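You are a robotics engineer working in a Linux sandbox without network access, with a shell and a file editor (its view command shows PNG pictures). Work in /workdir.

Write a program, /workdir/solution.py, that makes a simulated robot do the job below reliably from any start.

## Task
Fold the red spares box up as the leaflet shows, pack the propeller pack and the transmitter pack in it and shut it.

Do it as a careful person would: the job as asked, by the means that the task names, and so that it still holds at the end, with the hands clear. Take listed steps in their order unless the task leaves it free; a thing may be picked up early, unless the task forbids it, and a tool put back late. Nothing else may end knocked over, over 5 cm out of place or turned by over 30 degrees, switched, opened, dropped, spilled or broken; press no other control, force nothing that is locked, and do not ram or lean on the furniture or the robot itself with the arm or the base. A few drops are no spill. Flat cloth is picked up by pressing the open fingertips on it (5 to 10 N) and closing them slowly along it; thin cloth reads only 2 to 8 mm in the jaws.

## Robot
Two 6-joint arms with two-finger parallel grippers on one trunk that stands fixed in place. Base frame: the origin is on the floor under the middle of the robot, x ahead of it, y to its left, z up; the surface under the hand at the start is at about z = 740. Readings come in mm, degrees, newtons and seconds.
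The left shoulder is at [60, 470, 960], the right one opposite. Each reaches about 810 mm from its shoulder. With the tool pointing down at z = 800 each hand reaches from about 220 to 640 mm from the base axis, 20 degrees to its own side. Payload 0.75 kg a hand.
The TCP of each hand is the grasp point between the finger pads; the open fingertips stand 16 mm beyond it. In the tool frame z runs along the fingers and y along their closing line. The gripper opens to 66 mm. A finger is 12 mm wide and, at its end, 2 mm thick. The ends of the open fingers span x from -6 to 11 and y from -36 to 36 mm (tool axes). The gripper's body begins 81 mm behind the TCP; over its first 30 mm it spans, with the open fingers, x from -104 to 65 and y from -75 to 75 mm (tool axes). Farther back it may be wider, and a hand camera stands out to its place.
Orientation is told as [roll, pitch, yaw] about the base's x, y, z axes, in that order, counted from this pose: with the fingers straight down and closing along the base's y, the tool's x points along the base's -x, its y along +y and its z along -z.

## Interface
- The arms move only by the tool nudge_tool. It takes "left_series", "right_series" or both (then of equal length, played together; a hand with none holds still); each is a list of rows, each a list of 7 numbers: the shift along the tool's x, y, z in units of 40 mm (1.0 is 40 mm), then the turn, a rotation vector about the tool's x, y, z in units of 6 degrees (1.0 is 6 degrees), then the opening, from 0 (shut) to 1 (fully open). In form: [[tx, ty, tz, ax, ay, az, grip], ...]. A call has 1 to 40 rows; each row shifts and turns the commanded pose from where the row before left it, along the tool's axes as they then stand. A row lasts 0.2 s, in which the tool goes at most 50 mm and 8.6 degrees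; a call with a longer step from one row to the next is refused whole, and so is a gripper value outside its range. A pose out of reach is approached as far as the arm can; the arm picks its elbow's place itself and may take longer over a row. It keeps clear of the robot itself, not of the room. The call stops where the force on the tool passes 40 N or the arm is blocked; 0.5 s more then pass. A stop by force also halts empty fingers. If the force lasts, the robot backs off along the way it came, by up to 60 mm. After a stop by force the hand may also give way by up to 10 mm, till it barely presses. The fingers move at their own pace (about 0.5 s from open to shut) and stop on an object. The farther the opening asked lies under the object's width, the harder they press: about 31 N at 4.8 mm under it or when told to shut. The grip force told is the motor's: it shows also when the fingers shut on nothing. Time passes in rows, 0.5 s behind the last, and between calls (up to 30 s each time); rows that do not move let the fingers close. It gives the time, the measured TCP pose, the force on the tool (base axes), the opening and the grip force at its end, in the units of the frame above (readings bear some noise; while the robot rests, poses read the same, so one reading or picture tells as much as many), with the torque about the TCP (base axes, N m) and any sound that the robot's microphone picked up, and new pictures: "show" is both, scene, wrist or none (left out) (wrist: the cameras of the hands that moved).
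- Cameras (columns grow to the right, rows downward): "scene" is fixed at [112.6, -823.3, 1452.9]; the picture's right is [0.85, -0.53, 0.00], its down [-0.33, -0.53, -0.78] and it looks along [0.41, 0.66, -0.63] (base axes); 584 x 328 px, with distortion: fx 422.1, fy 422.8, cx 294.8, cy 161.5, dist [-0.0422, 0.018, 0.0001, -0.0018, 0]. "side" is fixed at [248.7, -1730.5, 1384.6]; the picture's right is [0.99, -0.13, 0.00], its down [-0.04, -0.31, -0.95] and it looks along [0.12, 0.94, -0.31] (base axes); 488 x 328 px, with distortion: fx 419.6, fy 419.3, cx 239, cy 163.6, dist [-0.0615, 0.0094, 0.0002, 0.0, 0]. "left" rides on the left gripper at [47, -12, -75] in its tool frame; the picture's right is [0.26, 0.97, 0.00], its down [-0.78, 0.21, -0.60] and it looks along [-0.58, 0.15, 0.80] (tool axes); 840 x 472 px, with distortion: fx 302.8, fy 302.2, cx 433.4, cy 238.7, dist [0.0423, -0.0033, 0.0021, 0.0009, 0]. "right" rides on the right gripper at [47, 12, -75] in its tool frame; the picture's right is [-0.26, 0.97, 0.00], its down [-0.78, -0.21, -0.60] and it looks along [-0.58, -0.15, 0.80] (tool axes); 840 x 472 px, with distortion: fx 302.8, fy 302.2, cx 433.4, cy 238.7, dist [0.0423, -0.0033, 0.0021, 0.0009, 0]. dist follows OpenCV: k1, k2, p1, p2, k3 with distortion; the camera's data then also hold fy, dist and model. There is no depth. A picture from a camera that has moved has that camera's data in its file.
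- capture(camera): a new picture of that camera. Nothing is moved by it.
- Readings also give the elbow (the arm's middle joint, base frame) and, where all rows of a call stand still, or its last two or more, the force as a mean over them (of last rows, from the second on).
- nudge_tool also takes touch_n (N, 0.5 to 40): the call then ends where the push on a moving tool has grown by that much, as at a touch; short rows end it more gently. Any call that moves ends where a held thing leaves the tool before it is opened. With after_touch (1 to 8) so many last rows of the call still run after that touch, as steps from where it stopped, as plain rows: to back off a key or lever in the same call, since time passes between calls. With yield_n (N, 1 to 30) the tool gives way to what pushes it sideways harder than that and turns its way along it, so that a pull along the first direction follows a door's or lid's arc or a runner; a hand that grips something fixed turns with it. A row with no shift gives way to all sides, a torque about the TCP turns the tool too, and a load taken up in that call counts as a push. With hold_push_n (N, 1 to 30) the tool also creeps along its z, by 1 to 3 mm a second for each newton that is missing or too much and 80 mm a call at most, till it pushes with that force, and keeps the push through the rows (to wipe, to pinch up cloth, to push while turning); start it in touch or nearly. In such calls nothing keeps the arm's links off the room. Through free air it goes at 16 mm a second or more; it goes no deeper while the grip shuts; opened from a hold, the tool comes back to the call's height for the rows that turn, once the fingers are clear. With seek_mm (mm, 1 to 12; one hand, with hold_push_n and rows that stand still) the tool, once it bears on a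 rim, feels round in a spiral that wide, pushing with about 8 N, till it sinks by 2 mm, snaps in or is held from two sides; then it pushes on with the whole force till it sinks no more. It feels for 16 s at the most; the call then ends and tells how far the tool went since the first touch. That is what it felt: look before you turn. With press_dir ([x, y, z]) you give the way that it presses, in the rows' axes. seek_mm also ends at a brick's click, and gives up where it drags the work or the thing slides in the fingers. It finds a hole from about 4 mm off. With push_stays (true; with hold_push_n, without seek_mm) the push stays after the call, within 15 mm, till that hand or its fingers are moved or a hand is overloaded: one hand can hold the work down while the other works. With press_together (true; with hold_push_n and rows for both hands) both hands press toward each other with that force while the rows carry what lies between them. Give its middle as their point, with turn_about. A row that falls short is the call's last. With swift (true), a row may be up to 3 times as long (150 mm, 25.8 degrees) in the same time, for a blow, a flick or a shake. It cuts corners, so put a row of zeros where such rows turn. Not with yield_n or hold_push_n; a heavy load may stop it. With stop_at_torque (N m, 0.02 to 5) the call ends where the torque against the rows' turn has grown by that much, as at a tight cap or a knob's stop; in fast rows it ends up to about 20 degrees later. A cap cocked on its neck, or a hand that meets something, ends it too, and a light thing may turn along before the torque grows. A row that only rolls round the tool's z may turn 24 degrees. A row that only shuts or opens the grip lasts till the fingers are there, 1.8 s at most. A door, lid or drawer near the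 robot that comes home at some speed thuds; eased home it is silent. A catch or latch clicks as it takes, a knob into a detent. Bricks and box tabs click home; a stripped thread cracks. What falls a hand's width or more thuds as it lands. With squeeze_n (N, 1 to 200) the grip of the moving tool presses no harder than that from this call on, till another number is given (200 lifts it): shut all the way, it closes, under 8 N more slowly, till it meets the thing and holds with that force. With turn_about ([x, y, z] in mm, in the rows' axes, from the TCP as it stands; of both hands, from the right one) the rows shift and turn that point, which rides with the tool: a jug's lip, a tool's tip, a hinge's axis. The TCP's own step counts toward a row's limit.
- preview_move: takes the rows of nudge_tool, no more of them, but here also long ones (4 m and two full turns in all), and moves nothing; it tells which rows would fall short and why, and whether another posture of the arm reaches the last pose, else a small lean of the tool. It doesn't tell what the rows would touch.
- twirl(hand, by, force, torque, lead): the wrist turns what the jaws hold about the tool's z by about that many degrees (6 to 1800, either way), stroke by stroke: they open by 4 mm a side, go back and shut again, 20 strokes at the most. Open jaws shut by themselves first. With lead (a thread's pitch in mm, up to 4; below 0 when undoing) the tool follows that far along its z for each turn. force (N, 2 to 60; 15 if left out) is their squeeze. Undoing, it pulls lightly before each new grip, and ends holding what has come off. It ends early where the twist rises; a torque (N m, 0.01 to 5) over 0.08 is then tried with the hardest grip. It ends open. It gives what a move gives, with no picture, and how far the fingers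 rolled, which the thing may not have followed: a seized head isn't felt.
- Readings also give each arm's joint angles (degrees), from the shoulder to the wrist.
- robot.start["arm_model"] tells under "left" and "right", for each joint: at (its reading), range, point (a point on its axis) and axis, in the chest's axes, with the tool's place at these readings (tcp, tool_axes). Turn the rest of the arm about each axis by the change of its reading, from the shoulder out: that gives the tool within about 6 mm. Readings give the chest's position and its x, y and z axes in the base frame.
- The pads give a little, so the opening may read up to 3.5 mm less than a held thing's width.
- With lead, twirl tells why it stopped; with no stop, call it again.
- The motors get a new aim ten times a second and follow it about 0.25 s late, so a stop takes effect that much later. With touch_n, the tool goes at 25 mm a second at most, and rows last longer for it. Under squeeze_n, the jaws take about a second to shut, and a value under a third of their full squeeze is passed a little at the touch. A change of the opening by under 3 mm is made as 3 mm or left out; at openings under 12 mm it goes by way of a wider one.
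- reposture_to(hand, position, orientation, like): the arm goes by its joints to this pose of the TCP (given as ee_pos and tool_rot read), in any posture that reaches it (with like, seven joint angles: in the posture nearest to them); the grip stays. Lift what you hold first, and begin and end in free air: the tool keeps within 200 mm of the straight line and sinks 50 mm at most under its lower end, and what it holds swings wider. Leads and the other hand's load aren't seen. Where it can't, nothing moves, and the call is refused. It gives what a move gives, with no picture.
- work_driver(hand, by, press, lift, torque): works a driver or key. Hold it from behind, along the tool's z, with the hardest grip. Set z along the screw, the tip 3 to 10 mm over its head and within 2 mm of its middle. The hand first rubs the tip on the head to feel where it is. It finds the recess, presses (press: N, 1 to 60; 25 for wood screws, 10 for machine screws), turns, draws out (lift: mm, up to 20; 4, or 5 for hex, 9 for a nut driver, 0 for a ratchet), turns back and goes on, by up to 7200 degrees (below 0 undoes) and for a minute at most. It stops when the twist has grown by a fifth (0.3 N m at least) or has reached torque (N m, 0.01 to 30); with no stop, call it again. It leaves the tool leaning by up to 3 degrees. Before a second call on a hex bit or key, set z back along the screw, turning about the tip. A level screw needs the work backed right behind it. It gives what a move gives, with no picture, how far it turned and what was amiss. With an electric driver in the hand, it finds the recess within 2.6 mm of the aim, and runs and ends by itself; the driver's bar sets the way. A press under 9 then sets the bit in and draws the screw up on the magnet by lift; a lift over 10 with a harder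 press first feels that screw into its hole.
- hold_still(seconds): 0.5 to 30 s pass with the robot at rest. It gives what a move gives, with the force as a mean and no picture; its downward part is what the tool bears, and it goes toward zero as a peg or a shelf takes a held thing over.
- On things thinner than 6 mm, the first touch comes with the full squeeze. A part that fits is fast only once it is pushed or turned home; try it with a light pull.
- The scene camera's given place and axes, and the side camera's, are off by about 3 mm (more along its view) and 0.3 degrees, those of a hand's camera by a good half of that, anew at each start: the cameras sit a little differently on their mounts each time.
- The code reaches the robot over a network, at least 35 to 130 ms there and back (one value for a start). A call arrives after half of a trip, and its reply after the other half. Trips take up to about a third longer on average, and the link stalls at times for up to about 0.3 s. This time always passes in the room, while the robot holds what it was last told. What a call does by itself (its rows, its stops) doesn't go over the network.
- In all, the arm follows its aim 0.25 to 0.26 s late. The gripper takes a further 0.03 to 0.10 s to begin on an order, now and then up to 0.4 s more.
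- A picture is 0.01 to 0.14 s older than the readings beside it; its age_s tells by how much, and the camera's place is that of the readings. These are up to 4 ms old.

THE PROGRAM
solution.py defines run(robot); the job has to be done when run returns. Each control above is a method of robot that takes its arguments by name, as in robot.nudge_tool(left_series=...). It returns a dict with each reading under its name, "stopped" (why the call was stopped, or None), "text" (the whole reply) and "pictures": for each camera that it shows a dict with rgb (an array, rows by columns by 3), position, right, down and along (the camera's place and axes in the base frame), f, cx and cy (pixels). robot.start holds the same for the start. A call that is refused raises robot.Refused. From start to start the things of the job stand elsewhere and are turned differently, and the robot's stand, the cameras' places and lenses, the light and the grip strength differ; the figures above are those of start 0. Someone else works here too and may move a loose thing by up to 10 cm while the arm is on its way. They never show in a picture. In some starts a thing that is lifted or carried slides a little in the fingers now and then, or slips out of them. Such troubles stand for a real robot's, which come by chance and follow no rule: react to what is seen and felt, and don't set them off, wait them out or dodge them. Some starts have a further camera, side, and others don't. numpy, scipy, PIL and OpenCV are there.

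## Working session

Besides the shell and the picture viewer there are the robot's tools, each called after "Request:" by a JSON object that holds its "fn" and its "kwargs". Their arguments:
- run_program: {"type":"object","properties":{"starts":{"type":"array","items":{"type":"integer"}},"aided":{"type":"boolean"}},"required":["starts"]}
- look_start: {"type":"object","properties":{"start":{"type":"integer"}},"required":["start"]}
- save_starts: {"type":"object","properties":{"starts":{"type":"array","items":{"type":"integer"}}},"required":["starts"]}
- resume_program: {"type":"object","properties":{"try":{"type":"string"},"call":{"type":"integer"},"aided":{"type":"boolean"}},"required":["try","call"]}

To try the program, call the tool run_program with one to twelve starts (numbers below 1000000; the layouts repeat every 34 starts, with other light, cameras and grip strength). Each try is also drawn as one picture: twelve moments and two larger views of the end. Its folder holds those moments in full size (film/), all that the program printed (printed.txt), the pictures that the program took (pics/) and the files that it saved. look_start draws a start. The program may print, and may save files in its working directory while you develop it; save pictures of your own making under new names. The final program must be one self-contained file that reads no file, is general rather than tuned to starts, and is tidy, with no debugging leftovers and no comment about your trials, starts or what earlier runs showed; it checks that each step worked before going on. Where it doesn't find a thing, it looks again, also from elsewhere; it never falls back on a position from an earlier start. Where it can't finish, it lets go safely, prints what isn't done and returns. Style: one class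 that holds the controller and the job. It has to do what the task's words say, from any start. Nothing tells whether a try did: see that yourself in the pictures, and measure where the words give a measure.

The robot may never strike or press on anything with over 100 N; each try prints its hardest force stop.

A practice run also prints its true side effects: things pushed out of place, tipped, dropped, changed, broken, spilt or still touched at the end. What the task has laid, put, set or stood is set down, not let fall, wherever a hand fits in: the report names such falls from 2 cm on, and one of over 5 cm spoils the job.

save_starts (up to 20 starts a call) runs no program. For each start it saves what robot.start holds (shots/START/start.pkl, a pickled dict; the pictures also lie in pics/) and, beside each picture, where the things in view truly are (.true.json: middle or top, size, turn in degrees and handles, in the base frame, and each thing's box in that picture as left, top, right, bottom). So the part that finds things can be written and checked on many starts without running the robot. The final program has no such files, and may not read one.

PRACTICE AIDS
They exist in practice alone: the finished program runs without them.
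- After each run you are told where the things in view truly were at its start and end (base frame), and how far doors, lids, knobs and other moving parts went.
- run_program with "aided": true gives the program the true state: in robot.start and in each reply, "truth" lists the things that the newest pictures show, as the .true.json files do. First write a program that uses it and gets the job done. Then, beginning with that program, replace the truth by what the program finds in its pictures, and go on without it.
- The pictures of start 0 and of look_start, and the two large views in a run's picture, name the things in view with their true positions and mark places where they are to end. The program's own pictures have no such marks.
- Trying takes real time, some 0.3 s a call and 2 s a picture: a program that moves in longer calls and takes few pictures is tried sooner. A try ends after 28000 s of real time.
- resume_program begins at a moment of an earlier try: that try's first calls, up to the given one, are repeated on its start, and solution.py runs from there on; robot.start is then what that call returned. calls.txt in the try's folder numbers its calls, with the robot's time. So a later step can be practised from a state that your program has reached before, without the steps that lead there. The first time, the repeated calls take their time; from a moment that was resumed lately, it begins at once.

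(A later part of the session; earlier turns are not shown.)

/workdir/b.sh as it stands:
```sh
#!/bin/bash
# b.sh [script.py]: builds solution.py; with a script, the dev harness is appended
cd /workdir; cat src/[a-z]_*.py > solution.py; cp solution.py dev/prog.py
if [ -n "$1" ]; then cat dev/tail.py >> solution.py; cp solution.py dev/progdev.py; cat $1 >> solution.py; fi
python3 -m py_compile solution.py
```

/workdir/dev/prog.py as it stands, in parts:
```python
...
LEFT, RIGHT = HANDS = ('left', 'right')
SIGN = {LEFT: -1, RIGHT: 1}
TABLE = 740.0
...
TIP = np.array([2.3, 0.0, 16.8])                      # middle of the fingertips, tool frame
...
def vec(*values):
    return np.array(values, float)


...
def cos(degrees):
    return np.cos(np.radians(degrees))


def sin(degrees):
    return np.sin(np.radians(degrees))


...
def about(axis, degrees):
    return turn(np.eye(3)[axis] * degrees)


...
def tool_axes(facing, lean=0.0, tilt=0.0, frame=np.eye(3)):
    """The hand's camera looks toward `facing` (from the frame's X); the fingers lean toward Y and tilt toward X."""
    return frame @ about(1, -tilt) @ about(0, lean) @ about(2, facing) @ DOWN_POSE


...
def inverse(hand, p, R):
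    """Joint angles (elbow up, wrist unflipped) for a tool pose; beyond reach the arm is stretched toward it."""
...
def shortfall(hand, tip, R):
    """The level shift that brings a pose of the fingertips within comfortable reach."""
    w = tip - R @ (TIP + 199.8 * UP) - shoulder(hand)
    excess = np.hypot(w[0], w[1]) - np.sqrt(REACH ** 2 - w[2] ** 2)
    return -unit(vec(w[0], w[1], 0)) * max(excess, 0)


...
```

```bash
cd /workdir && ./b.sh && cat > /tmp/k1.py <<'EOF'
import sys; sys.path.insert(0,'/workdir/dev')
from prog import *
np.set_printoptions(suppress=True,precision=0,linewidth=200)
def q(hand,place,p,R,at=TIP):
    Q=about(2,place[2]); tip=vec(*place[:2],TABLE)+Q@vec(*p); R=Q@R
    return inverse(hand,tip-R@at,R), np.linalg.norm(shortfall(hand,tip,R))
for hand in HANDS:
  sy=SIGN[hand]
  for sx in 1,-1:
    for a in -25,60,152,160:
        print(hand,sx,a,*q(hand,(370,-20,180),(sx*(86.5-46*sin(a)),sy*(78.2+46*cos(a)),33),tool_axes(sx*sy*(90+a))))
for y in -85,-55,-30:
    print('y',y)
    for t in 0,30,36,42: print(' pinch',t,*q(LEFT,(375,y,180),(0,-187.5+55,2.8),tool_axes(180,-t),TIP+vec(0,27,0)*np.sign(tool_axes(180)[1,1])))
    for Y,z,l in (-117,64,45),(-106,3,45),(-42,70,45),(0,94,36),(33,66,18),(5,22,-22): print(' roll',Y,*q(LEFT,(375,y,180),(0,Y-81.5,z),tool_axes(180,l)))
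EOF
python3 /tmp/k1.py
```

```text
left 1 -25 [ 61.  29. 103.   0.  48. 176.] 0.0
left 1 60 [56. 37. 89.  0. 54. 86.] 0.0
left 1 152 [62. 44. 74. -0. 62. -0.] 0.0
left 1 160 [62. 44. 74. -0. 62. -8.] 0.0
left -1 -25 [ 42.  53.  57.  -0.  70. -73.] 0.0
left -1 60 [47. 47. 69.  0. 64. 17.] 0.0
left -1 152 [ 50.  62.  40.   0.  79. 112.] 17.463647186911658
left -1 160 [ 50.  64.  35.   0.  81. 120.] 22.942667610100212
right 1 -25 [ 58.  25. 112.   0.  43. 173.] 0.0
right 1 60 [53. 32. 99.  0. 50. 83.] 0.0
right 1 152 [59. 38. 86. -0. 56. -3.] 0.0
right 1 160 [ 60.  38.  86.  -0.  56. -10.] 0.0
right -1 -25 [ 39.  47.  68.  -0.  64. -76.] 0.0
right -1 60 [44. 42. 79.  0. 59. 14.] 0.0
right -1 152 [ 48.  53.  58.   0.  70. 110.] 0.0
right -1 160 [ 47.  54.  55.   0.  71. 117.] 0.0
y -85
 pinch 0 [51. 46. 78.  0. 56. 51.] 0.0
 pinch 30 [ 58.  71.  29. -16. 105.  57.] 49.17763919204913
 pinch 36 [ 59.  76.  22. -19. 113.  56.] 66.3501807935495
 pinch 42 [ 60.  77.  22. -22. 117.  56.] 82.90406176169417
 roll -117 [ 33.  28. 114.  78.  37. -33.] 0.0
 roll -106 [ 34.  39. 112.  89.  36. -46.] 0.0
 roll -42 [ 41.  33. 103.  74.  34. -19.] 0.0
 roll 0 [47. 34. 89. 42. 36. 17.] 0.0
 roll 33 [54. 47. 63. 13. 55. 48.] 0.0
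 roll 5 [ 60.  73.  22. -11. 104.  60.] 73.3389535904455
y -55
 pinch 0 [49. 42. 85.  0. 53. 49.] 0.0
 pinch 30 [ 56.  62.  49. -16.  95.  59.] 23.627491290876833
 pinch 36 [ 57.  69.  37. -19. 105.  58.] 40.55128536721168
 pinch 42 [ 58.  77.  23. -23. 116.  55.] 56.891555536373964
 roll -117 [ 29.  27. 118.  78.  39. -37.] 0.0
 roll -106 [ 30.  37. 115.  89.  38. -50.] 0.0
 roll -42 [ 38.  31. 108.  76.  35. -25.] 0.0
 roll 0 [45. 31. 95. 46. 36. 11.] 0.0
 roll 33 [52. 43. 73. 14. 51. 45.] 0.0
 roll 5 [ 59.  73.  22. -11. 104.  58.] 47.419029697131236
y -30
 pinch 0 [47. 39. 91.  0. 50. 47.] 0.0
 pinch 30 [ 55.  56.  60. -17.  89.  59.] 2.6659715968213504
 pinch 36 [ 56.  62.  51. -19.  98.  59.] 19.35692164957129
 pinch 42 [ 57.  68.  40. -22. 108.  57.] 35.49760877104882
 roll -117 [ 25.  25. 121.  77.  41. -40.] 0.0
 roll -106 [ 27.  36. 118.  88.  39. -52.] 0.0
 roll -42 [ 35.  29. 112.  77.  36. -29.] 0.0
 roll 0 [ 43.  28. 100.  48.  36.   6.] 0.0
 roll 33 [50. 39. 80. 15. 48. 42.] 0.0
 roll 5 [ 58.  68.  32. -12.  99.  58.] 26.11154145563944
```

```bash
cd /workdir && wc -l src/* && cat b.sh && cat src/a_head.py src/b_arms.py
```

```text
  390 src/a_head.py
  175 src/b_arms.py
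  187 src/c_see.py
   76 src/d_carry.py
  240 src/e_folds.py
  103 src/f_lid.py
  109 src/g_packs.py
   62 src/h_job.py
 1342 total
#!/bin/bash
# b.sh [script.py]: builds solution.py; with a script, the dev harness is appended
cd /workdir; cat src/[a-z]_*.py > solution.py; cp solution.py dev/prog.py
if [ -n "$1" ]; then cat dev/tail.py >> solution.py; cp solution.py dev/progdev.py; cat $1 >> solution.py; fi
python3 -m py_compile solution.py
"""Folds the red spares box as its leaflet shows, packs both packs in it and shuts it.

Lengths are in mm, angles in degrees, forces in N. The box's frame has its origin under the middle of the base,
Y toward the lid and Z up. The box is worked with its lid to the right, so X points toward the robot ("near"),
the left hand works at the front wall and the right hand at the lid.
"""
from functools import partial
from types import SimpleNamespace

import cv2
import numpy as np
from numpy.lib.stride_tricks import sliding_window_view
from scipy.ndimage import gaussian_filter1d, map_coordinates
from scipy.optimize import least_squares
from scipy.spatial import ConvexHull
from scipy.spatial.transform import Rotation

LEFT, RIGHT = HANDS = ('left', 'right')
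SIGN = {LEFT: -1, RIGHT: 1}
TABLE = 740.0
UP = np.array([0.0, 0.0, 1.0])
STILL = np.zeros(3)
DOWN_POSE = np.diag([-1.0, 1.0, -1.0])
TIP = np.array([2.3, 0.0, 16.8])                      # middle of the fingertips, tool frame
OPEN = 66.0
REACH = 570.0                                         # comfortable distance from shoulder to wrist
PLAY = np.array([.13, .45, .39, .16, .22, .18])       # joint friction over stiffness, degrees
PLAY_LOADED = np.array([0, .08, 0, 0, 0, 0])          # its growth per N m of gravity load
SAG = np.array([0, .175, .085, .5, .6, .5])           # degrees per N m of gravity load
STIFF = np.array([250, 265, 230, 60, 60, 30.0])       # joint stiffness, N m per radian

CARD = 2.8                                            # thickness of the card
PACKS = {'propeller pack': (134, 40), 'transmitter pack': (70, 50)}
PACK_HEIGHT = 18.0
BACKGROUND, INNER_FACE, OUTER_FACE, CUT_EDGE = range(4)
COLOURS = np.array([[90, 90], [225, 82], [150, 35], [110, 75.0]])     # their red, and mean of green and blue


class Setback(Exception):
    """A step did not go as planned."""


# ---- geometry ----

def vec(*values):
    return np.array(values, float)


def unit(v):
    return v / np.linalg.norm(v)


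def cos(degrees):
    return np.cos(np.radians(degrees))


def sin(degrees):
    return np.sin(np.radians(degrees))


def wrap(degrees, period=360):
    return (degrees + period / 2) % period - period / 2


def ramp(value, start, end):
    return float(np.clip((value - start) / (end - start), 0, 1))


def turn(vector):
    """Rotation matrix of a rotation vector."""
    return cv2.Rodrigues(np.radians(np.asarray(vector, float)))[0]


def turn_of(matrix):
    return np.degrees(Rotation.from_matrix(matrix).as_rotvec())


def about(axis, degrees):
    return turn(np.eye(3)[axis] * degrees)


def placed(points, place):
    """Plane points after a turn by place[2] and a shift by place[:2]."""
    return np.asarray(points, float) @ about(2, place[2])[:2, :2].T + place[:2]


def rectangle(size):
    return np.array([(1, 1), (-1, 1), (-1, -1), (1, -1)]) * np.array(size) / 2


def between(a, b, t):
    """The waypoint a share t of the way from a to b."""
    mixed = {key: a[key] + (b[key] - a[key]) * t for key in ('tip', 'at', 'gap', 'push')}
    return dict(mixed, R=a['R'] @ turn(turn_of(a['R'].T @ b['R']) * t))


def tool_axes(facing, lean=0.0, tilt=0.0, frame=np.eye(3)):
    """The hand's camera looks toward `facing` (from the frame's X); the fingers lean toward Y and tilt toward X."""
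    return frame @ about(1, -tilt) @ about(0, lean) @ about(2, facing) @ DOWN_POSE


def finger(R, toward, gap):
    """The inner edge of the tip of the finger on the side `toward`, in the tool frame."""
    return TIP + vec(0, np.sign(R[:, 1] @ toward) * gap / 2, 0)


# ---- the arms' kinematics ----

def shoulder(hand):
    return vec(60, -470 * SIGN[hand], 960)


def forward(hand, q):
    """Tool position, tool axes, joint axes and points on them, for six joint angles."""
    s, base = SIGN[hand], shoulder(hand)
    a = about(2, s * q[0])
    b = a @ about(1, q[1])
    c = b @ about(1, q[2] - 90)
    d = c @ about(0, s * q[3])
    e = d @ about(1, q[4])
    f = e @ about(0, s * q[5])
    elbow = base + b @ [60, 0, 300]
    wrist = elbow + c @ [300, 0, 0]
    axes = np.array([s * UP, a[:, 1], a[:, 1], s * c[:, 0], d[:, 1], s * e[:, 0]])
    return wrist + 199.8 * f[:, 0], f @ about(1, 90), axes, np.array([base, base, elbow, wrist, wrist, wrist])


def inverse(hand, p, R):
    """Joint angles (elbow up, wrist unflipped) for a tool pose; beyond reach the arm is stretched toward it."""
    s, w = SIGN[hand], p - 199.8 * R[:, 2] - shoulder(hand)
    upper, flat = np.hypot(60, 300), np.hypot(w[0], w[1])
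    span = min(np.hypot(flat, w[2]), 603)
    rise = np.arctan2(w[2], flat) + np.arccos((upper ** 2 + span ** 2 - 300 ** 2) / (2 * upper * span))
    fore = np.degrees(np.arctan2(w[2] - upper * np.sin(rise), flat - upper * np.cos(rise)))
    q0 = np.degrees(np.arctan2(w[1], w[0]))
    q1 = 90 - np.degrees(rise + np.arctan2(60, 300))
    m = (about(2, q0) @ about(1, -fore)).T @ R @ about(1, -90)
    q3, q4, q5 = np.degrees([np.arctan2(m[1, 0], -m[2, 0]), np.arccos(np.clip(m[0, 0], -1, 1)),
                             np.arctan2(m[0, 1], m[0, 2])])
    return vec(s * q0, q1, 90 - q1 - fore, s * q3, q4, s * q5)


def shortfall(hand, tip, R):
    """The level shift that brings a pose of the fingertips within comfortable reach."""
    w = tip - R @ (TIP + 199.8 * UP) - shoulder(hand)
    excess = np.hypot(w[0], w[1]) - np.sqrt(REACH ** 2 - w[2] ** 2)
    return -unit(vec(w[0], w[1], 0)) * max(excess, 0)


def hand_solids(gap):
    """Generous convex hulls of the fingers and of the gripper's body, in the tool frame."""
    sections = [(-5, 9.5, -2, 4, 19), (-25, 24, 1, 27, -33), (-30, 30, 1, 31, -50), (-30, 30, 1, 31, -70)]
    parts = [[(x, s * (gap / 2 + y), z) for x0, x1, y0, y1, z in sections for x in (x0, x1) for y in (y0, y1)]
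             for s in (1, -1)]
    for x0, x1, y1, z0, z1 in (-35, 30, 80, -68, -105), (-108, 68, 32, -62, -132), (-45, 45, 45, -100, -260):
        parts.append([(x, y, z) for x in (x0, x1) for y in (-y1, y1) for z in (z0, z1)])
    return [ConvexHull(part).equations for part in parts]


# ---- the blank as a tree of hinged panels ----

def make_panels():
    """Each panel with its parent, its crease (a point and the direction away from it) and its flat outline."""
    def mirrored(*half):
        return [*half, *[(-x, y) for x, y in half[::-1]]]

    plan = {'base': (None, (0, 0), (0, 0), mirrored((86.5, -81.5), (86.5, 81.5))),
            'front wall': ('base', (0, -81.5), (0, -1), mirrored((87.5, -132.5), (87.5, -81.5))),
            'wall top': ('front wall', (0, -132.5), (0, -1), mirrored((83, -139.4), (83, -132.5))),
            'inner wall': ('wall top', (0, -139.4), (0, -1), mirrored((80.5, -187.5), (83, -139.4))),
            'back wall': ('base', (0, 81.5), (0, 1), mirrored((87.5, 81.5), (87.5, 132.5))),
            'lid': ('back wall', (0, 132.5), (0, 1), mirrored((82, 132.5), (82, 285.6))),
            'flap': ('lid', (0, 285.6), (0, 1), mirrored((78, 285.6), (65, 329.5)))}
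    ear = np.array([(89, 78.2), (136, 78.2), (136, 118), (126, 137.3), (89, 137.3)])
    wing = np.array([(82, 139), (96, 146), (107, 156), (125.5, 184), (125.5, 263), (82, 279)])
    for where, s in ('near', 1), ('far', -1):
        side = where + ' side'
        plan[side] = 'base', (86.5 * s, 0), (s, 0), rectangle((51.2, 156.4)) + (112.1 * s, 0)
        plan[where + ' front ear'] = side, (0, -78.2), (0, -1), ear * (s, -1)
        plan[where + ' back ear'] = side, (0, 78.2), (0, 1), ear * (s, 1)
        plan[where + ' wing'] = 'lid', (82 * s, 0), (s, 0), wing * (s, 1)
        plan[where + ' tab'] = 'inner wall', (0, 0), (0, 0), rectangle((31, 2.8)) + (48 * s, -188.9)
    panels = {name: SimpleNamespace(parent=parent, hinge=vec(*hinge, CARD / 2), out=vec(*out, 0),
                                    outline=np.array(outline, float)) for name, (parent, hinge, out, outline) in plan.items()}
    for name, panel in panels.items():
        panel.planes, panel.shades = [(0, 0, 1, -CARD), (0, 0, -1, 0)], [INNER_FACE, OUTER_FACE]
        panel.points, panel.tangents = [], []
        for a, b in zip(panel.outline, np.roll(panel.outline, -1, axis=0)):
            along, length = unit(b - a), np.linalg.norm(b - a)
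            normal = vec(along[1], -along[0])
            normal *= np.sign(normal @ (a - panel.outline.mean(axis=0)))
            creases = [p for p in panels.values() if (p is panel or p.parent == name) and p.out.any()
                       and np.abs((np.array([a, b]) - p.hinge[:2]) @ p.out[:2]).max() < .1]
            panel.planes.append((*normal, 0, -normal @ a))
            panel.shades.append(OUTER_FACE if creases else CUT_EDGE)
            if all(p is panel for p in creases):
                count = max(int(length / 6), 1)
                panel.points += [(*(a + (b - a) * (k + .5) / count), CARD / 2) for k in range(count)]
                panel.tangents += [(*along, 0)] * count
        panel.planes, panel.shades = np.array(panel.planes), np.array(panel.shades)
        panel.points, panel.tangents = np.reshape(panel.points, (-1, 3)), np.reshape(panel.tangents, (-1, 3))
    return panels


PANELS = make_panels()
CREASES = [name for name, panel in PANELS.items() if panel.out.any()]
OWNERS = np.array([name for name, panel in PANELS.items() for _ in panel.points])


def panel_frames(place, angles):
    """Rotation and shift that take each panel from the flat plan to where it is."""
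    frames = {None: (about(2, place[2]), vec(place[0], place[1], TABLE))}
    for name, panel in PANELS.items():
        R, t = frames[panel.parent]
        Q = turn(vec(panel.out[1], -panel.out[0], 0) * angles.get(name, 0))
        frames[name] = R @ Q, t + R @ (panel.hinge - Q @ panel.hinge)
    return frames


def edge_points(frames, slid=0.0):
    """Points along all edges of the box, optionally slid along their edge."""
    return np.vstack([(p.points + slid * p.tangents) @ frames[name][0].T + frames[name][1] for name, p in PANELS.items()])


def footprint(place, angles):
    """The panels' outlines seen from straight above."""
    frames = panel_frames(place, angles)
    return [(p.outline @ frames[name][0][:, :2].T + frames[name][1])[:, :2] for name, p in PANELS.items()]


# ---- pictures ----

def pierce(planes, origin, rays):
    """How far along each ray it enters a convex solid (infinity for a miss), and through which plane."""
    slope = rays @ planes[:, :3].T
    with np.errstate(divide='ignore', invalid='ignore'):
        depth = -(planes[:, :3] @ origin + planes[:, 3]) / slope
    entries = np.where(slope < 0, depth, -np.inf)
    entry, leaving = entries.max(axis=1), np.where(slope > 0, depth, np.inf).min(axis=1)
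    return np.where((entry > 0) & (entry < leaving), entry, np.inf), entries.argmax(axis=1)


def rays_of(view, pixels):
    return np.column_stack([(pixels - view.centre) / view.focal, np.ones(len(pixels))]) @ view.R.T


def pixels_of(view, points, error=np.zeros(6)):
    """Where points show, and their depth; `error` shifts and turns the camera."""
    seen = (points - view.p - error[:3]) @ (turn(error[3:]) @ view.R)
    depth = np.maximum(seen[..., 2], 1.0)
    return seen[..., :2] / depth[..., None] * view.focal + view.centre, depth


def draw_box(view, frames, pixels):
    """The shade and the depth that the box would show at these pixels."""
    rays = rays_of(view, pixels)
    shades, nearest = np.full(len(rays), BACKGROUND), np.full(len(rays), np.inf)
    for name, panel in PANELS.items():
        R, t = frames[name]
        depth, plane = pierce(panel.planes, (view.p - t) @ R, rays @ R)
        shades = np.where(depth < nearest, panel.shades[plane], shades)
        nearest = np.minimum(depth, nearest)
    return shades, nearest


def sample(image, pixels):
    return map_coordinates(image, [pixels[..., 1], pixels[..., 0]], order=1)


def match_edges(view, frames, reach):
    """Slides the expected look of each visible edge point across the picture, by up to `reach` pixels.

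    Gives the points' numbers, the edges' normals, where each fits best and whether it fits there at all.
    """
    points = edge_points(frames)
    pixels, depth = pixels_of(view, points)
    along = pixels_of(view, edge_points(frames, 1.0))[0] - pixels
    foreshortened = np.linalg.norm(along, axis=1) * depth / view.focal[0] < .35
    ids = np.flatnonzero((depth > 40) & ~foreshortened & (sample(view.clear, pixels) > 9))
    ids = ids[draw_box(view, frames, pixels[ids])[1] > depth[ids] - 6]
    pixels, along = pixels[ids], along[ids] / np.linalg.norm(along[ids], axis=1, keepdims=True)
    normals = along[:, ::-1] * (1, -1)
    across = pixels[:, None] + np.arange(-7, 7.1, .5)[:, None] * normals[:, None]
    colours = COLOURS[draw_box(view, frames, across.reshape(-1, 2))[0]].reshape(*across.shape)
    colours = gaussian_filter1d(colours, 2.0, axis=1, mode='nearest')
    expected = colours[..., 1] / colours[..., 0]
    telling = np.ptp(expected[:, 7:-7], axis=1) > .17
    ids, pixels, along, normals, expected = (a[telling] for a in (ids, pixels, along, normals, expected))
    across = pixels[:, None] + np.arange(-7 - reach, 7.1 + reach, .5)[:, None] * normals[:, None]
    found = np.mean([sample(view.pale, across + k * along[:, None]) for k in (-4, -2, 0, 2, 4)], axis=0)
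    hidden = sliding_window_view(sample(view.clear, across), expected.shape[1], axis=1).min(axis=2) < .5
    difference = sliding_window_view(found, expected.shape[1], axis=1) - expected[:, None]
    shifts = np.arange(-reach, reach + .1, .5)
    misfit = (difference.var(axis=2) + .15 * difference.mean(axis=2) ** 2) / expected.var(axis=1)[:, None]
    misfit += .15 * (shifts / reach) ** 2 + 9 * hidden
    best, rows = misfit[:, 1:-1].argmin(axis=1) + 1, np.arange(len(ids))
    before, least, after = (misfit[rows, best + k] for k in (-1, 0, 1))
    shift = shifts[best] + np.clip(.25 * (before - after) / np.maximum(before - 2 * least + after, 1e-6), -.5, .5)
    return ids, normals, pixels + shift[:, None] * normals, least < .7


def fit_box(views, place, angles, spread, camera_spread, reaches):
    """Adjusts the box's place, its creases and each view's camera until the box's edges lie on the pictures'.

    `spread` tells how uncertain x, y, heading and each crease are. The views' cameras are corrected in place.
    """
    first = np.concatenate([place, [angles[name] for name in CREASES], np.zeros(6 * len(views))])
    spread = np.concatenate([spread, *[np.repeat(camera_spread, 3)] * len(views)])
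    state, free, own = first.copy(), np.flatnonzero(spread), 3 + len(CREASES)

    def frames_of(x):
        return panel_frames(x[:3], dict(zip(CREASES, x[3:])))

    for reach in reaches:
        matches = [match_edges(view, frames_of(state), reach) for view in views]

        def offsets(change):
            points, errors = edge_points(frames_of(state + change)), change[own:].reshape(-1, 6)
            return np.concatenate([((pixels_of(view, points[ids], error)[0] - targets) * normals).sum(axis=1)
                                   for view, error, (ids, normals, targets, _) in zip(views, errors, matches)])

        good, step = np.concatenate([match[3] for match in matches]), np.zeros(len(state))
        residual = offsets(step)
        slopes = np.column_stack([(offsets(.01 * row) - residual) / .01 for row in np.eye(len(state))[free]])
        for scale in np.geomspace(reach / 2, max(reach / 8, .8), 8):
            weights = good / (1 + ((residual + slopes @ step[free]) / scale) ** 2) ** 2 / 4
            certainty = (slopes.T * weights) @ slopes + np.diag(spread[free] ** -2.0)
            step[free] = -np.linalg.solve(certainty, slopes.T @ (weights * residual) + (state - first)[free] / spread[free] ** 2)
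        agree = good & (np.abs(offsets(step)) < 1.8)
        state += step
        for view, error in zip(views, step[own:].reshape(-1, 6)):
            view.p, view.R = view.p + error[:3], turn(error[3:]) @ view.R
    return SimpleNamespace(place=state[:3], angles=dict(zip(CREASES, state[3:])), agree=agree, certainty=certainty,
                           owners=OWNERS[np.concatenate([match[0] for match in matches])],
                           sound=agree.sum() >= 25 and agree.mean() > .55)


def likeliest_angle(views, place, angles, name, candidates):
    """The angle of one crease with which the box looks most like the pictures."""
    moved = [name] + [child for child, panel in PANELS.items() if panel.parent == name]
    poses = [panel_frames(place, {**angles, name: angle}) for angle in candidates]
    swept = np.vstack([edge_points(frames)[np.isin(OWNERS, moved)] for frames in poses])
    misfit = .15 * np.abs(candidates - angles[name])
    for view in views:
        region = np.zeros(view.pale.shape, np.uint8)
        cv2.fillConvexPoly(region, cv2.convexHull(np.clip(pixels_of(view, swept)[0], -3000, 3000).astype(np.int32)), 1)
        rows, columns = np.nonzero(cv2.dilate(region, np.ones((9, 9))) & (view.clear > 1))
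        pixels = np.column_stack([columns, rows])[::max(len(rows) // 5000, 1) | 1].astype(float)
        found = sample(view.pale, pixels)
        for k, frames in enumerate(poses):
            colours = COLOURS[draw_box(view, frames, pixels)[0]]
            misfit[k] += np.minimum((colours[:, 1] / colours[:, 0] - found) ** 2, .12).sum() * len(rows) / max(len(found), 1)
    return candidates[misfit.argmin()]


def from_above(views, layer, corner, cells, cell, height):
    """The mean of one layer of the views on a level grid (rows along y, columns along x), and where it was seen."""
    x, y = np.meshgrid(corner[0] + cell * np.arange(cells[0]), corner[1] + cell * np.arange(cells[1]))
    total, count = np.zeros(x.shape, np.float32), np.zeros(x.shape, np.float32)
    for view in views:
        pixels = pixels_of(view, np.dstack([x, y, np.full(x.shape, TABLE + height)]))[0]
        pixels = np.clip(pixels, -9, 9999).astype(np.float32)
        seen = cv2.remap(view.clear, pixels, None, cv2.INTER_NEAREST) > 0
        total += seen * cv2.remap(getattr(view, layer), pixels, None, cv2.INTER_LINEAR)
        count += seen
    return total / np.maximum(count, 1), count > 0


def register(views, layer, outlines, height, centre, reach, headings, cell, margin):
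    """Searches for a shape that shows in a layer while a margin round it doesn't: its score (1 at best) and place."""
    radius = int((max(np.linalg.norm(o, axis=1).max() for o in outlines) + margin) / cell) + 1
    half = np.ceil(np.broadcast_to(reach, 2) / cell).astype(int)
    corner = centre - (half + radius) * cell
    share, seen = from_above(views, layer, corner, 2 * (half + radius) + 1, cell, height)
    evidence = (2 * share - 1) * seen
    x, y = np.meshgrid(*[np.linspace(-1, 1, 2 * n + 1) for n in half])
    best = -np.inf, None
    for heading in headings:
        shape = np.zeros((2 * radius + 1,) * 2, np.uint8)
        for outline in outlines:
            cv2.fillPoly(shape, [np.round((placed(outline, vec(0, 0, heading)) / cell + radius) * 16).astype(np.int32)], 1, shift=4)
        rim = cv2.dilate(shape, np.ones((2 * int(margin / cell) + 1,) * 2)) - shape
        scores = cv2.matchTemplate(evidence, np.float32(shape / shape.sum() - rim / rim.sum()) / 2, cv2.TM_CCORR)
        scores -= .01 * (x ** 2 + y ** 2)
        row, column = np.unravel_index(scores.argmax(), scores.shape)
        if scores[row, column] > best[0]:
            best = scores[row, column], vec(*(centre + (vec(column, row) - half) * cell), heading)
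    return best


class BoxPacker:
    """Controls both arms, keeps track of the box and the packs, and does the job."""

    def __init__(self, robot):
        self.robot = robot
        self.arms = {hand: SimpleNamespace(trim=STILL, level=STILL, at=TIP) for hand in HANDS}
        self.errors = {hand: np.zeros(12) for hand in HANDS}    # joint offsets, then the camera's shift and turn
        self.doubt = np.diag(np.square([2.5] * 6 + [1.5] * 3 + [.2] * 3).tolist() * 2 + [1e4] * 3)
        self.place, self.angles = vec(380, 0, 180), dict.fromkeys(CREASES, 0.0)
        self.unsure = {}                                        # creases being worked, with the angles they may have
        self.packs, self.obstacles, self.heard = {}, np.zeros((0, 2)), ''
        self.read(robot.start)
        for hand, arm in self.arms.items():
            self.anchor(hand)
            arm.grip = arm.gap

    # ---- arms ----

    def call(self, control, **arguments):
        try:
            self.read(getattr(self.robot, control)(**arguments))
        except self.robot.Refused as refusal:
            raise Setback(f'{control} was refused: {refusal}')
        return self.reply

    def read(self, reply):
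        self.reply = reply
        self.heard += str(reply.get('heard', ''))
        for hand, arm in self.arms.items():
            if hand + '_ee_pos' in reply:
                axes = Rotation.from_euler('xyz', reply[hand + '_tool_rot'], degrees=True).as_matrix() @ DOWN_POSE
                arm.read = np.array(reply[hand + '_ee_pos'], float), axes
                arm.q = inverse(hand, *arm.read)
                arm.gap = reply[hand + '_finger_gap']

    def anchor(self, hand):
        """Takes the pose as read for the commanded one, as it is at the start and after a stop."""
        arm = self.arms[hand]
        arm.command, arm.aim, arm.push, arm.way = arm.read, arm.q.copy(), STILL, np.zeros(6)

    def pose(self, hand, q=None):
        """Where the tool truly is when the joints read q (as they do now, if left out)."""
        p, R = forward(hand, (self.arms[hand].q if q is None else q) + self.errors[hand][:6])[:2]
        return p + self.arms[hand].level, R

    def readings_for(self, hand, tip, R, at=TIP):
        """What the joints read when the tool's point `at` truly is at `tip`."""
        return inverse(hand, tip - R @ at - self.arms[hand].level, R) - self.errors[hand][:6]

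    def tip(self, hand):
        p, R = self.pose(hand)
        return p + R @ self.arms[hand].at

    def goal(self, hand):
        """The waypoint that the hand was last sent to."""
        arm = self.arms[hand]
        p, R = self.pose(hand, arm.aim)
        return dict(tip=p + R @ arm.at, R=R, at=arm.at, gap=arm.grip, push=arm.push)

    def command_for(self, hand, q, way, push, at):
        """The pose to command so that the soft, sticky joints come to rest at q and exert `push`."""
        p, R, axes, points = forward(hand, q)
        torque = np.einsum('ij,ij->i', axes, np.cross(p + R @ at - points, push)) / 1000
        links = [(1, .8, (points[1] + points[2]) / 2), (2, .77, .45 * points[2] + .55 * points[3]),
                 (5, .97, points[3] + 98 * R[:, 2] - 9 * R[:, 0])]
        load = sum(np.einsum('ij,ij->i', axes, np.cross(centre - points, -9.81e-3 * mass * UP)) * (np.arange(6) <= last)
                   for last, mass, centre in links)
        play = PLAY + PLAY_LOADED * np.abs(load)
        p, R = forward(hand, q - SAG * load + way * play + np.degrees(torque / STIFF))[:2]
        return p + self.arms[hand].trim, R

    def aim(self, hand, goal, moving=True):
        """Makes a waypoint the hand's aim and gives the pose to command for it."""
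        arm = self.arms[hand]
        q = self.readings_for(hand, goal['tip'], goal['R'], goal['at'])
        weight = np.clip(np.abs(q - arm.aim) / .04, 0, 1)
        arm.way = arm.way * (1 - weight) + weight * np.sign(q - arm.aim)
        arm.aim, arm.grip, arm.push, arm.at = q, goal['gap'], goal['push'], goal['at']
        return self.command_for(hand, q, arm.way * moving, arm.push, arm.at)

    def add_rows(self, rows, commands):
        """Appends the rows that take each hand to its new commanded pose."""
        steps = {hand: (p - self.arms[hand].command[0], turn_of(self.arms[hand].command[1].T @ R))
                 for hand, (p, R) in commands.items()}
        count = 1 + int(max(max(np.linalg.norm(shift) / 48, np.linalg.norm(twist) / 8.3) for shift, twist in steps.values()))
        for hand, (shift, twist) in steps.items():
            arm = self.arms[hand]
            for k in range(count):
                R = arm.command[1] @ turn(twist * k / count)
                rows[hand].append([*(R.T @ shift / count / 40).tolist(), *(twist / count / 6).tolist(),
                                   float(np.clip(arm.grip / OPEN, 0, 1))])
            arm.command = commands[hand]

    def play(self, rows, **options):
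        for k in range(0, max(map(len, rows.values())), 40):
            stopped = self.call('nudge_tool', **{hand + '_series': rows[hand][k:k + 40] for hand in rows}, **options)['stopped']
            if stopped:
                for hand in HANDS:
                    self.anchor(hand)
                raise Setback(stopped)

    def move(self, plans, step=25.0, twist=5.0, rest=True, free=False, **options):
        """Takes each hand through its list of waypoints, by at most `step` and `twist` a row.

        A waypoint sets any of: tip (where the tool's point `at` is to be), R (tool axes), gap (opening) and
        push (the force to exert). With `free` the move ends in free air, and its error trims the sag model.
        """
        now, rows = {hand: self.goal(hand) for hand in plans}, {hand: [] for hand in plans}
        for k in range(max(map(len, plans.values()))):
            then = {hand: {**now[hand], **(plan[k] if k < len(plan) else {})} for hand, plan in plans.items()}
            count = max(max(1, np.linalg.norm(b['tip'] - a['tip']) / step, np.linalg.norm(b['push'] - a['push']) / 4,
                            np.linalg.norm(turn_of(a['R'].T @ b['R'])) / twist) for a, b in zip(now.values(), then.values()))
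            for t in np.linspace(0, 1, int(np.ceil(count)) + 1)[1:]:
                self.add_rows(rows, {hand: self.aim(hand, between(now[hand], then[hand], t)) for hand in plans})
            now = then
        for moving in (True, True, False) if rest else ():
            self.add_rows(rows, {hand: self.aim(hand, now[hand], moving) for hand in plans})
        self.play(rows, **options)
        for hand in plans if free else ():
            self.arms[hand].trim = self.arms[hand].trim + np.clip(.4 * (now[hand]['tip'] - self.tip(hand)), -1.5, 1.5)

    def go(self, hand, *waypoints, **options):
        self.move({hand: list(waypoints)}, **options)

    def travel(self, hand, tip, R, gap=OPEN, squeeze=200):
        """Moves through free air, turning the wrist the way round that its last joint allows."""
        start, end = self.goal(hand), dict(tip=tip + shortfall(hand, tip, R), R=R, at=TIP, gap=gap, push=STILL)
        first, last = self.arms[hand].aim, self.readings_for(hand, end['tip'], R)
        self.go(hand, *[dict(between(start, end, t), R=self.pose(hand, first + (last - first) * t)[1]) for t in (1 / 3, 2 / 3)],
                end, step=40, twist=8, squeeze_n=squeeze)
        if np.abs(self.arms[hand].q - last).max() > 5:
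            self.jump(hand, end['tip'], R)

    def approach(self, hand, height, tip, R, at=TIP, gap=OPEN):
        """Brings a hand to a waypoint in free air, from a height above it."""
        self.travel(hand, tip + R @ (TIP - at) + height * UP, R, gap)
        self.go(hand, dict(tip=tip, at=at), free=True)

    def jump(self, hand, tip, R):
        """Goes to a pose in free air by the joints, which also makes the commanded pose known exactly."""
        arm, q = self.arms[hand], self.readings_for(hand, tip, R)
        p, Q = self.command_for(hand, q, 0, STILL, TIP)
        self.call('reposture_to', hand=hand, position=p.tolist(), like=[*q[:2].tolist(), 0.0, *q[2:].tolist()],
                  orientation=Rotation.from_matrix(Q @ DOWN_POSE).as_euler('xyz', degrees=True).tolist())
        arm.command, arm.aim, arm.push, arm.way, arm.at = (p, Q), q, STILL, np.zeros(6), TIP

    def set_gap(self, hand, gap, rows=4, **options):
        """Works the fingers alone."""
        self.arms[hand].grip = gap
        self.play({hand: [[0.0] * 6 + [gap / OPEN]] * rows}, **options)

    def rise(self, *hands, height=110):
        """Takes the push off and lifts the fingertips straight up to a height over the table."""
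        tips = {hand: self.goal(hand)['tip'] for hand in hands}
        self.move({hand: [dict(push=STILL), dict(tip=vec(*tip[:2], max(tip[2], TABLE + height)))] for hand, tip in tips.items()})

    def stand_by(self, hand):
        """Takes a hand out of the way, to its own side."""
        self.rise(hand)
        self.travel(hand, vec(350, -SIGN[hand] * 400, TABLE + 220), tool_axes(90 * SIGN[hand], 10 * SIGN[hand]))

    # ---- the box's frame ----

    def axes(self):
        return about(2, self.place[2])

    def world(self, *point):
        return vec(*self.place[:2], TABLE) + self.axes() @ vec(*point)

    def local(self, point):
        return (point - self.world(0, 0, 0)) @ self.axes()

    def attitude(self, facing, lean=0.0, tilt=0.0):
        return tool_axes(facing, lean, tilt, self.axes())
```

```bash
cd /workdir && cat src/c_see.py
```

```text
    # ---- seeing ----

    def camera(self, view, errors):
        """Where a view's camera was, given the errors of its arm."""
        p, R = forward(view.hand, view.q + errors[:6])[:2]
        return p + R @ (view.mount[0] + errors[6:9]), R @ turn(errors[9:]) @ view.mount[1]

    def settle(self, views):
        """Puts the views' cameras where the present calibration has them."""
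        for view in views:
            view.p, view.R = self.camera(view, self.errors[view.hand])

    def snapshot(self, hand):
        """A picture of a hand's camera, free of distortion, with its pose and its layers.

        Layers: pale (1 for grey, low for red), red, bright (white or blue like a pack), white, and clear
        (the distance in pixels to the nearest one that a hand hides).
        """
        picture, arm = self.call('capture', camera=hand)['pictures'][hand], self.arms[hand]
        p, R = arm.read
        view = SimpleNamespace(hand=hand, q=arm.q.copy(), focal=vec(picture['f'], picture['fy']),
                               centre=vec(picture['cx'], picture['cy']),
                               mount=((picture['position'] - p) @ R, R.T @ np.column_stack([picture[k] for k in ('right', 'down', 'along')])))
        self.settle([view])
        height, width = picture['rgb'].shape[:2]
        lens = np.array([[view.focal[0], 0, view.centre[0]], [0, view.focal[1], view.centre[1]], [0, 0, 1]])
        maps = cv2.initUndistortRectifyMap(lens, np.asarray(picture['dist'], float), None, lens, (width, height), cv2.CV_32FC1)
        rgb = cv2.GaussianBlur(cv2.remap(np.float32(picture['rgb']), *maps, cv2.INTER_LINEAR), (0, 0), .6)

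        rows, columns = np.mgrid[2:height:4, 2:width:4]
        rays, covered = rays_of(view, np.column_stack([columns.ravel(), rows.ravel()])), {}
        for other in HANDS:
            p, R = self.pose(other)
            solids = hand_solids(self.arms[other].gap)[:2 if other == hand else None]
            hit = np.any([np.isfinite(pierce(solid, (view.p - p) @ R, rays @ R)[0]) for solid in solids], axis=0)
            covered[other == hand] = cv2.resize(np.uint8(hit).reshape(rows.shape), (width, height)) > 0
        framed = (np.abs(maps[0] - width / 2) < width / 2 - 3) & (np.abs(maps[1] - height / 2) < height / 2 - 3)
        framed[[0, -1]] = framed[:, [0, -1]] = False
        least, most = rgb.min(axis=2), rgb.max(axis=2)
        grey = rgb[framed & ~covered[True] & (least > .72 * most) & (most > 45) & (most < 165)]
        table = np.median(grey, axis=0) if len(grey) > 500 else vec(95, 95, 95)
        dark = cv2.morphologyEx(np.uint8(covered[True] & (most < .72 * table.max())), cv2.MORPH_CLOSE, np.ones((31, 31)))
        shown = framed & ~covered[False] & (cv2.dilate(dark, np.ones((7, 7))) == 0)
        view.clear = cv2.distanceTransform(np.uint8(shown), cv2.DIST_L2, 3)

        red, green, blue = np.moveaxis(rgb / np.float32(table), 2, 0)
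        view.pale = np.minimum((green + blue + .06) / (2 * red + .06), 1)
        view.red = np.float32((view.pale < .68) & (red > .7))
        view.white = np.float32((np.minimum(red, blue) > 1.7) & (view.pale > .82))
        view.bright = np.zeros_like(view.white)
        patches = np.uint8((view.white > 0) | (blue > 1.35) & (blue > 1.3 * red))
        cv2.drawContours(view.bright, cv2.findContours(patches, cv2.RETR_EXTERNAL, cv2.CHAIN_APPROX_SIMPLE)[0], -1, 1, cv2.FILLED)
        return view

    def view_from(self, hand, tip, R):
        self.travel(hand, tip, R)
        return self.snapshot(hand)

    def overview(self, hands, across):
        """Pictures of the work area from high above; `across` shifts the viewpoints."""
        return [self.view_from(hand, vec(370 + 1.5 * tilt, across + (190 if hand == LEFT else -290), TABLE + 320), tool_axes(0, 0, tilt))
                for hand in hands for tilt in (-22, -2, 18)]

    def spot_box(self, views, reach, turns, centre=None):
        """A rough place of the box, from where the views show red."""
        return register(views, 'red', footprint(STILL, self.angles), CARD, self.place[:2] if centre is None else centre,
                        reach, self.place[2] + turns, 5, 25)

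    def learn(self, view):
        """Learns the joint offsets, the camera's seat and the place of the flat blank from one picture of it."""
        self.settle([view])
        place = self.spot_box([view], 130, np.arange(-21, 22, 3))[1]
        fit = fit_box([view], place, self.angles, np.zeros(3 + len(CREASES)), (40, 5), (28, 20, 12, 6, 4, 4))
        if not fit.sound:
            return False
        slack = np.diag(np.square([.5] * 3 + [.12] * 3))
        weigh = np.linalg.cholesky(np.linalg.inv(np.linalg.inv(fit.certainty) + slack)).T
        known = np.concatenate([self.errors[LEFT], self.errors[RIGHT], self.place])

        def misfit(x, trust):
            p, R = self.camera(view, x[:12] if view.hand == LEFT else x[12:24])
            Q = about(2, place[2] - x[26])
            error = np.r_[Q @ (p - vec(*x[24:26], 0)) + vec(*place[:2], 0) - view.p, turn_of(Q @ R @ view.R.T)]
            return np.r_[weigh @ error, trust @ (x - known)]

        for moved in 0, 1e4:
            trust = np.linalg.cholesky(np.linalg.inv(self.doubt + np.diag([0] * 24 + [moved] * 3))).T
            solution = least_squares(misfit, known, args=(trust,))
            if solution.cost < 25:
                self.errors, self.place = {LEFT: solution.x[:12], RIGHT: solution.x[12:24]}, solution.x[24:]
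                self.doubt = np.linalg.inv(solution.jac.T @ solution.jac)
                return True
        return False

    def calibrate(self, count):
        """Looks at the flat blank in some postures of the work, since the arms' readings are some degrees off."""
        self.doubt[24:, 24:] += 1e4 * np.eye(3)
        postures = [(0, 130, 170, 90, 15, 0), (-50, 20, 190, 0, 5, -10), (0, 0, 130, 0, 42, 0), (60, 60, 150, 160, 15, 8),
                    (0, 110, 130, 90, 30, 0), (0, -60, 150, -80, 35, 0), (70, 40, 130, 10, 15, 20), (-30, 80, 110, 45, 5, -8)]
        for hand, other in (LEFT, RIGHT), (RIGHT, LEFT):
            self.stand_by(other)
            s, learnt = SIGN[hand], 0
            for x, y, z, facing, lean, tilt in postures:
                middle = self.world(0, 70, 0)
                tip, R = vec(max(middle[0], 360) + x, middle[1] - s * y, TABLE + z), tool_axes(s * facing, s * lean, tilt)
                learnt += self.learn(self.view_from(hand, tip, R))
                if learnt == count:
                    break
            if learnt < 3:
                raise Setback(f'the {hand} camera does not make out the blank')

    def survey(self):
        """Finds the blank and the leaflet, and calibrates both arms."""
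        self.go_home()
        for across in 0, -110, 110:
            views = self.overview(HANDS, across)
            score, place = self.spot_box(views, (250, 550), np.arange(0, 360, 4), vec(400, -100))
            if score > .3:
                break
        else:
            raise Setback('the blank is nowhere to be seen')
        self.place = place
        for view in sorted(views, key=lambda v: -(v.red * (v.clear > 0)).sum()):
            self.learn(view)
        self.calibrate(3)
        self.settle(views)
        for name in PACKS:
            self.spot_pack(name, views)
        self.map_obstacles(views)

    def map_obstacles(self, views):
        """Notes what is white on the far part of the table, packs aside: the foot of the leaflet's stand."""
        corner, cell = vec(470, -700), 4
        white = from_above(views, 'white', corner, (90, 260), cell, 0)[0] > .45
        rows, columns = np.nonzero(cv2.morphologyEx(np.uint8(white), cv2.MORPH_OPEN, np.ones((2, 2))))
        self.obstacles = corner + cell * np.column_stack([columns, rows])
        for name, place in self.packs.items():
            offsets = np.abs(placed(self.obstacles - place[:2], vec(0, 0, -place[2])))
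            self.obstacles = self.obstacles[(offsets > np.array(PACKS[name]) / 2 + 25).any(axis=1)]

    def room(self, y, width):
        """Up to which x the table is free, within `width` of y."""
        return self.obstacles[np.abs(self.obstacles[:, 1] - y) < width, 0].min(initial=750)

    def spot_pack(self, name, views, near=None, floor=0.0):
        """Finds a pack that lies flat on a floor, anywhere or near a point; False if the views don't show it."""
        shape, top = [rectangle(PACKS[name])], floor + PACK_HEIGHT
        centre, reach = (vec(450, 0), (300, 450)) if near is None else (near, 130)
        score, place = register(views, 'bright', shape, top, centre, reach, np.arange(0, 180, 6), 3, 9)
        score, place = register(views, 'bright', shape, top, place[:2], 8, place[2] + np.arange(-6, 7), 1, 7)
        if score > .68:
            self.packs[name] = place
        return score > .68

    def track(self, views):
        """Updates the box's place and the creases being worked from pictures; False if they don't fit."""
        place = self.place
        for search in False, True:
            self.settle(views)
            if search:
                place = self.spot_box(views, 130, np.arange(-48, 49, 3))[1]
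            give = [6 if name in self.unsure else 1.2 for name in CREASES]
            fit = fit_box(views, place, self.angles, [12, 12, 4] + give, (.3, .05), (28, 16, 8))
            for _ in range(2):
                before = {name: fit.angles[name] if name in self.unsure else angle for name, angle in self.angles.items()}
                angles = dict(before)
                for name, (low, high) in self.unsure.items():
                    angles[name] = likeliest_angle(views, fit.place, angles, name, np.arange(low, high + 1, 3.0))
                fit = fit_box(views, fit.place, angles, [6, 6, 2] + give, (.8, .08), (8, 4, 4))
                if all(abs(angles[name] - before[name]) < 8 for name in angles):
                    break
            if fit.sound:
                self.place = fit.place
                self.angles.update({name: fit.angles[name] for name in self.unsure})
                return True
        return False

    def look(self, hand, *stations):
        """Tracks the box with the fingers pointing at (X, Y) as (facing, lean, tilt), from farther off if need be."""
        for distance in 190, 270:
            views, frame = [], about(2, 180)
            for x, y, *attitude in stations:
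                R = tool_axes(*attitude, frame=frame)
                views.append(self.view_from(hand, vec(*self.place[:2], TABLE) + frame @ vec(x, y, 0) - distance * R[:, 2], R))
            if self.track(views):
                return
        raise Setback('the box is not where or as it should be')
```

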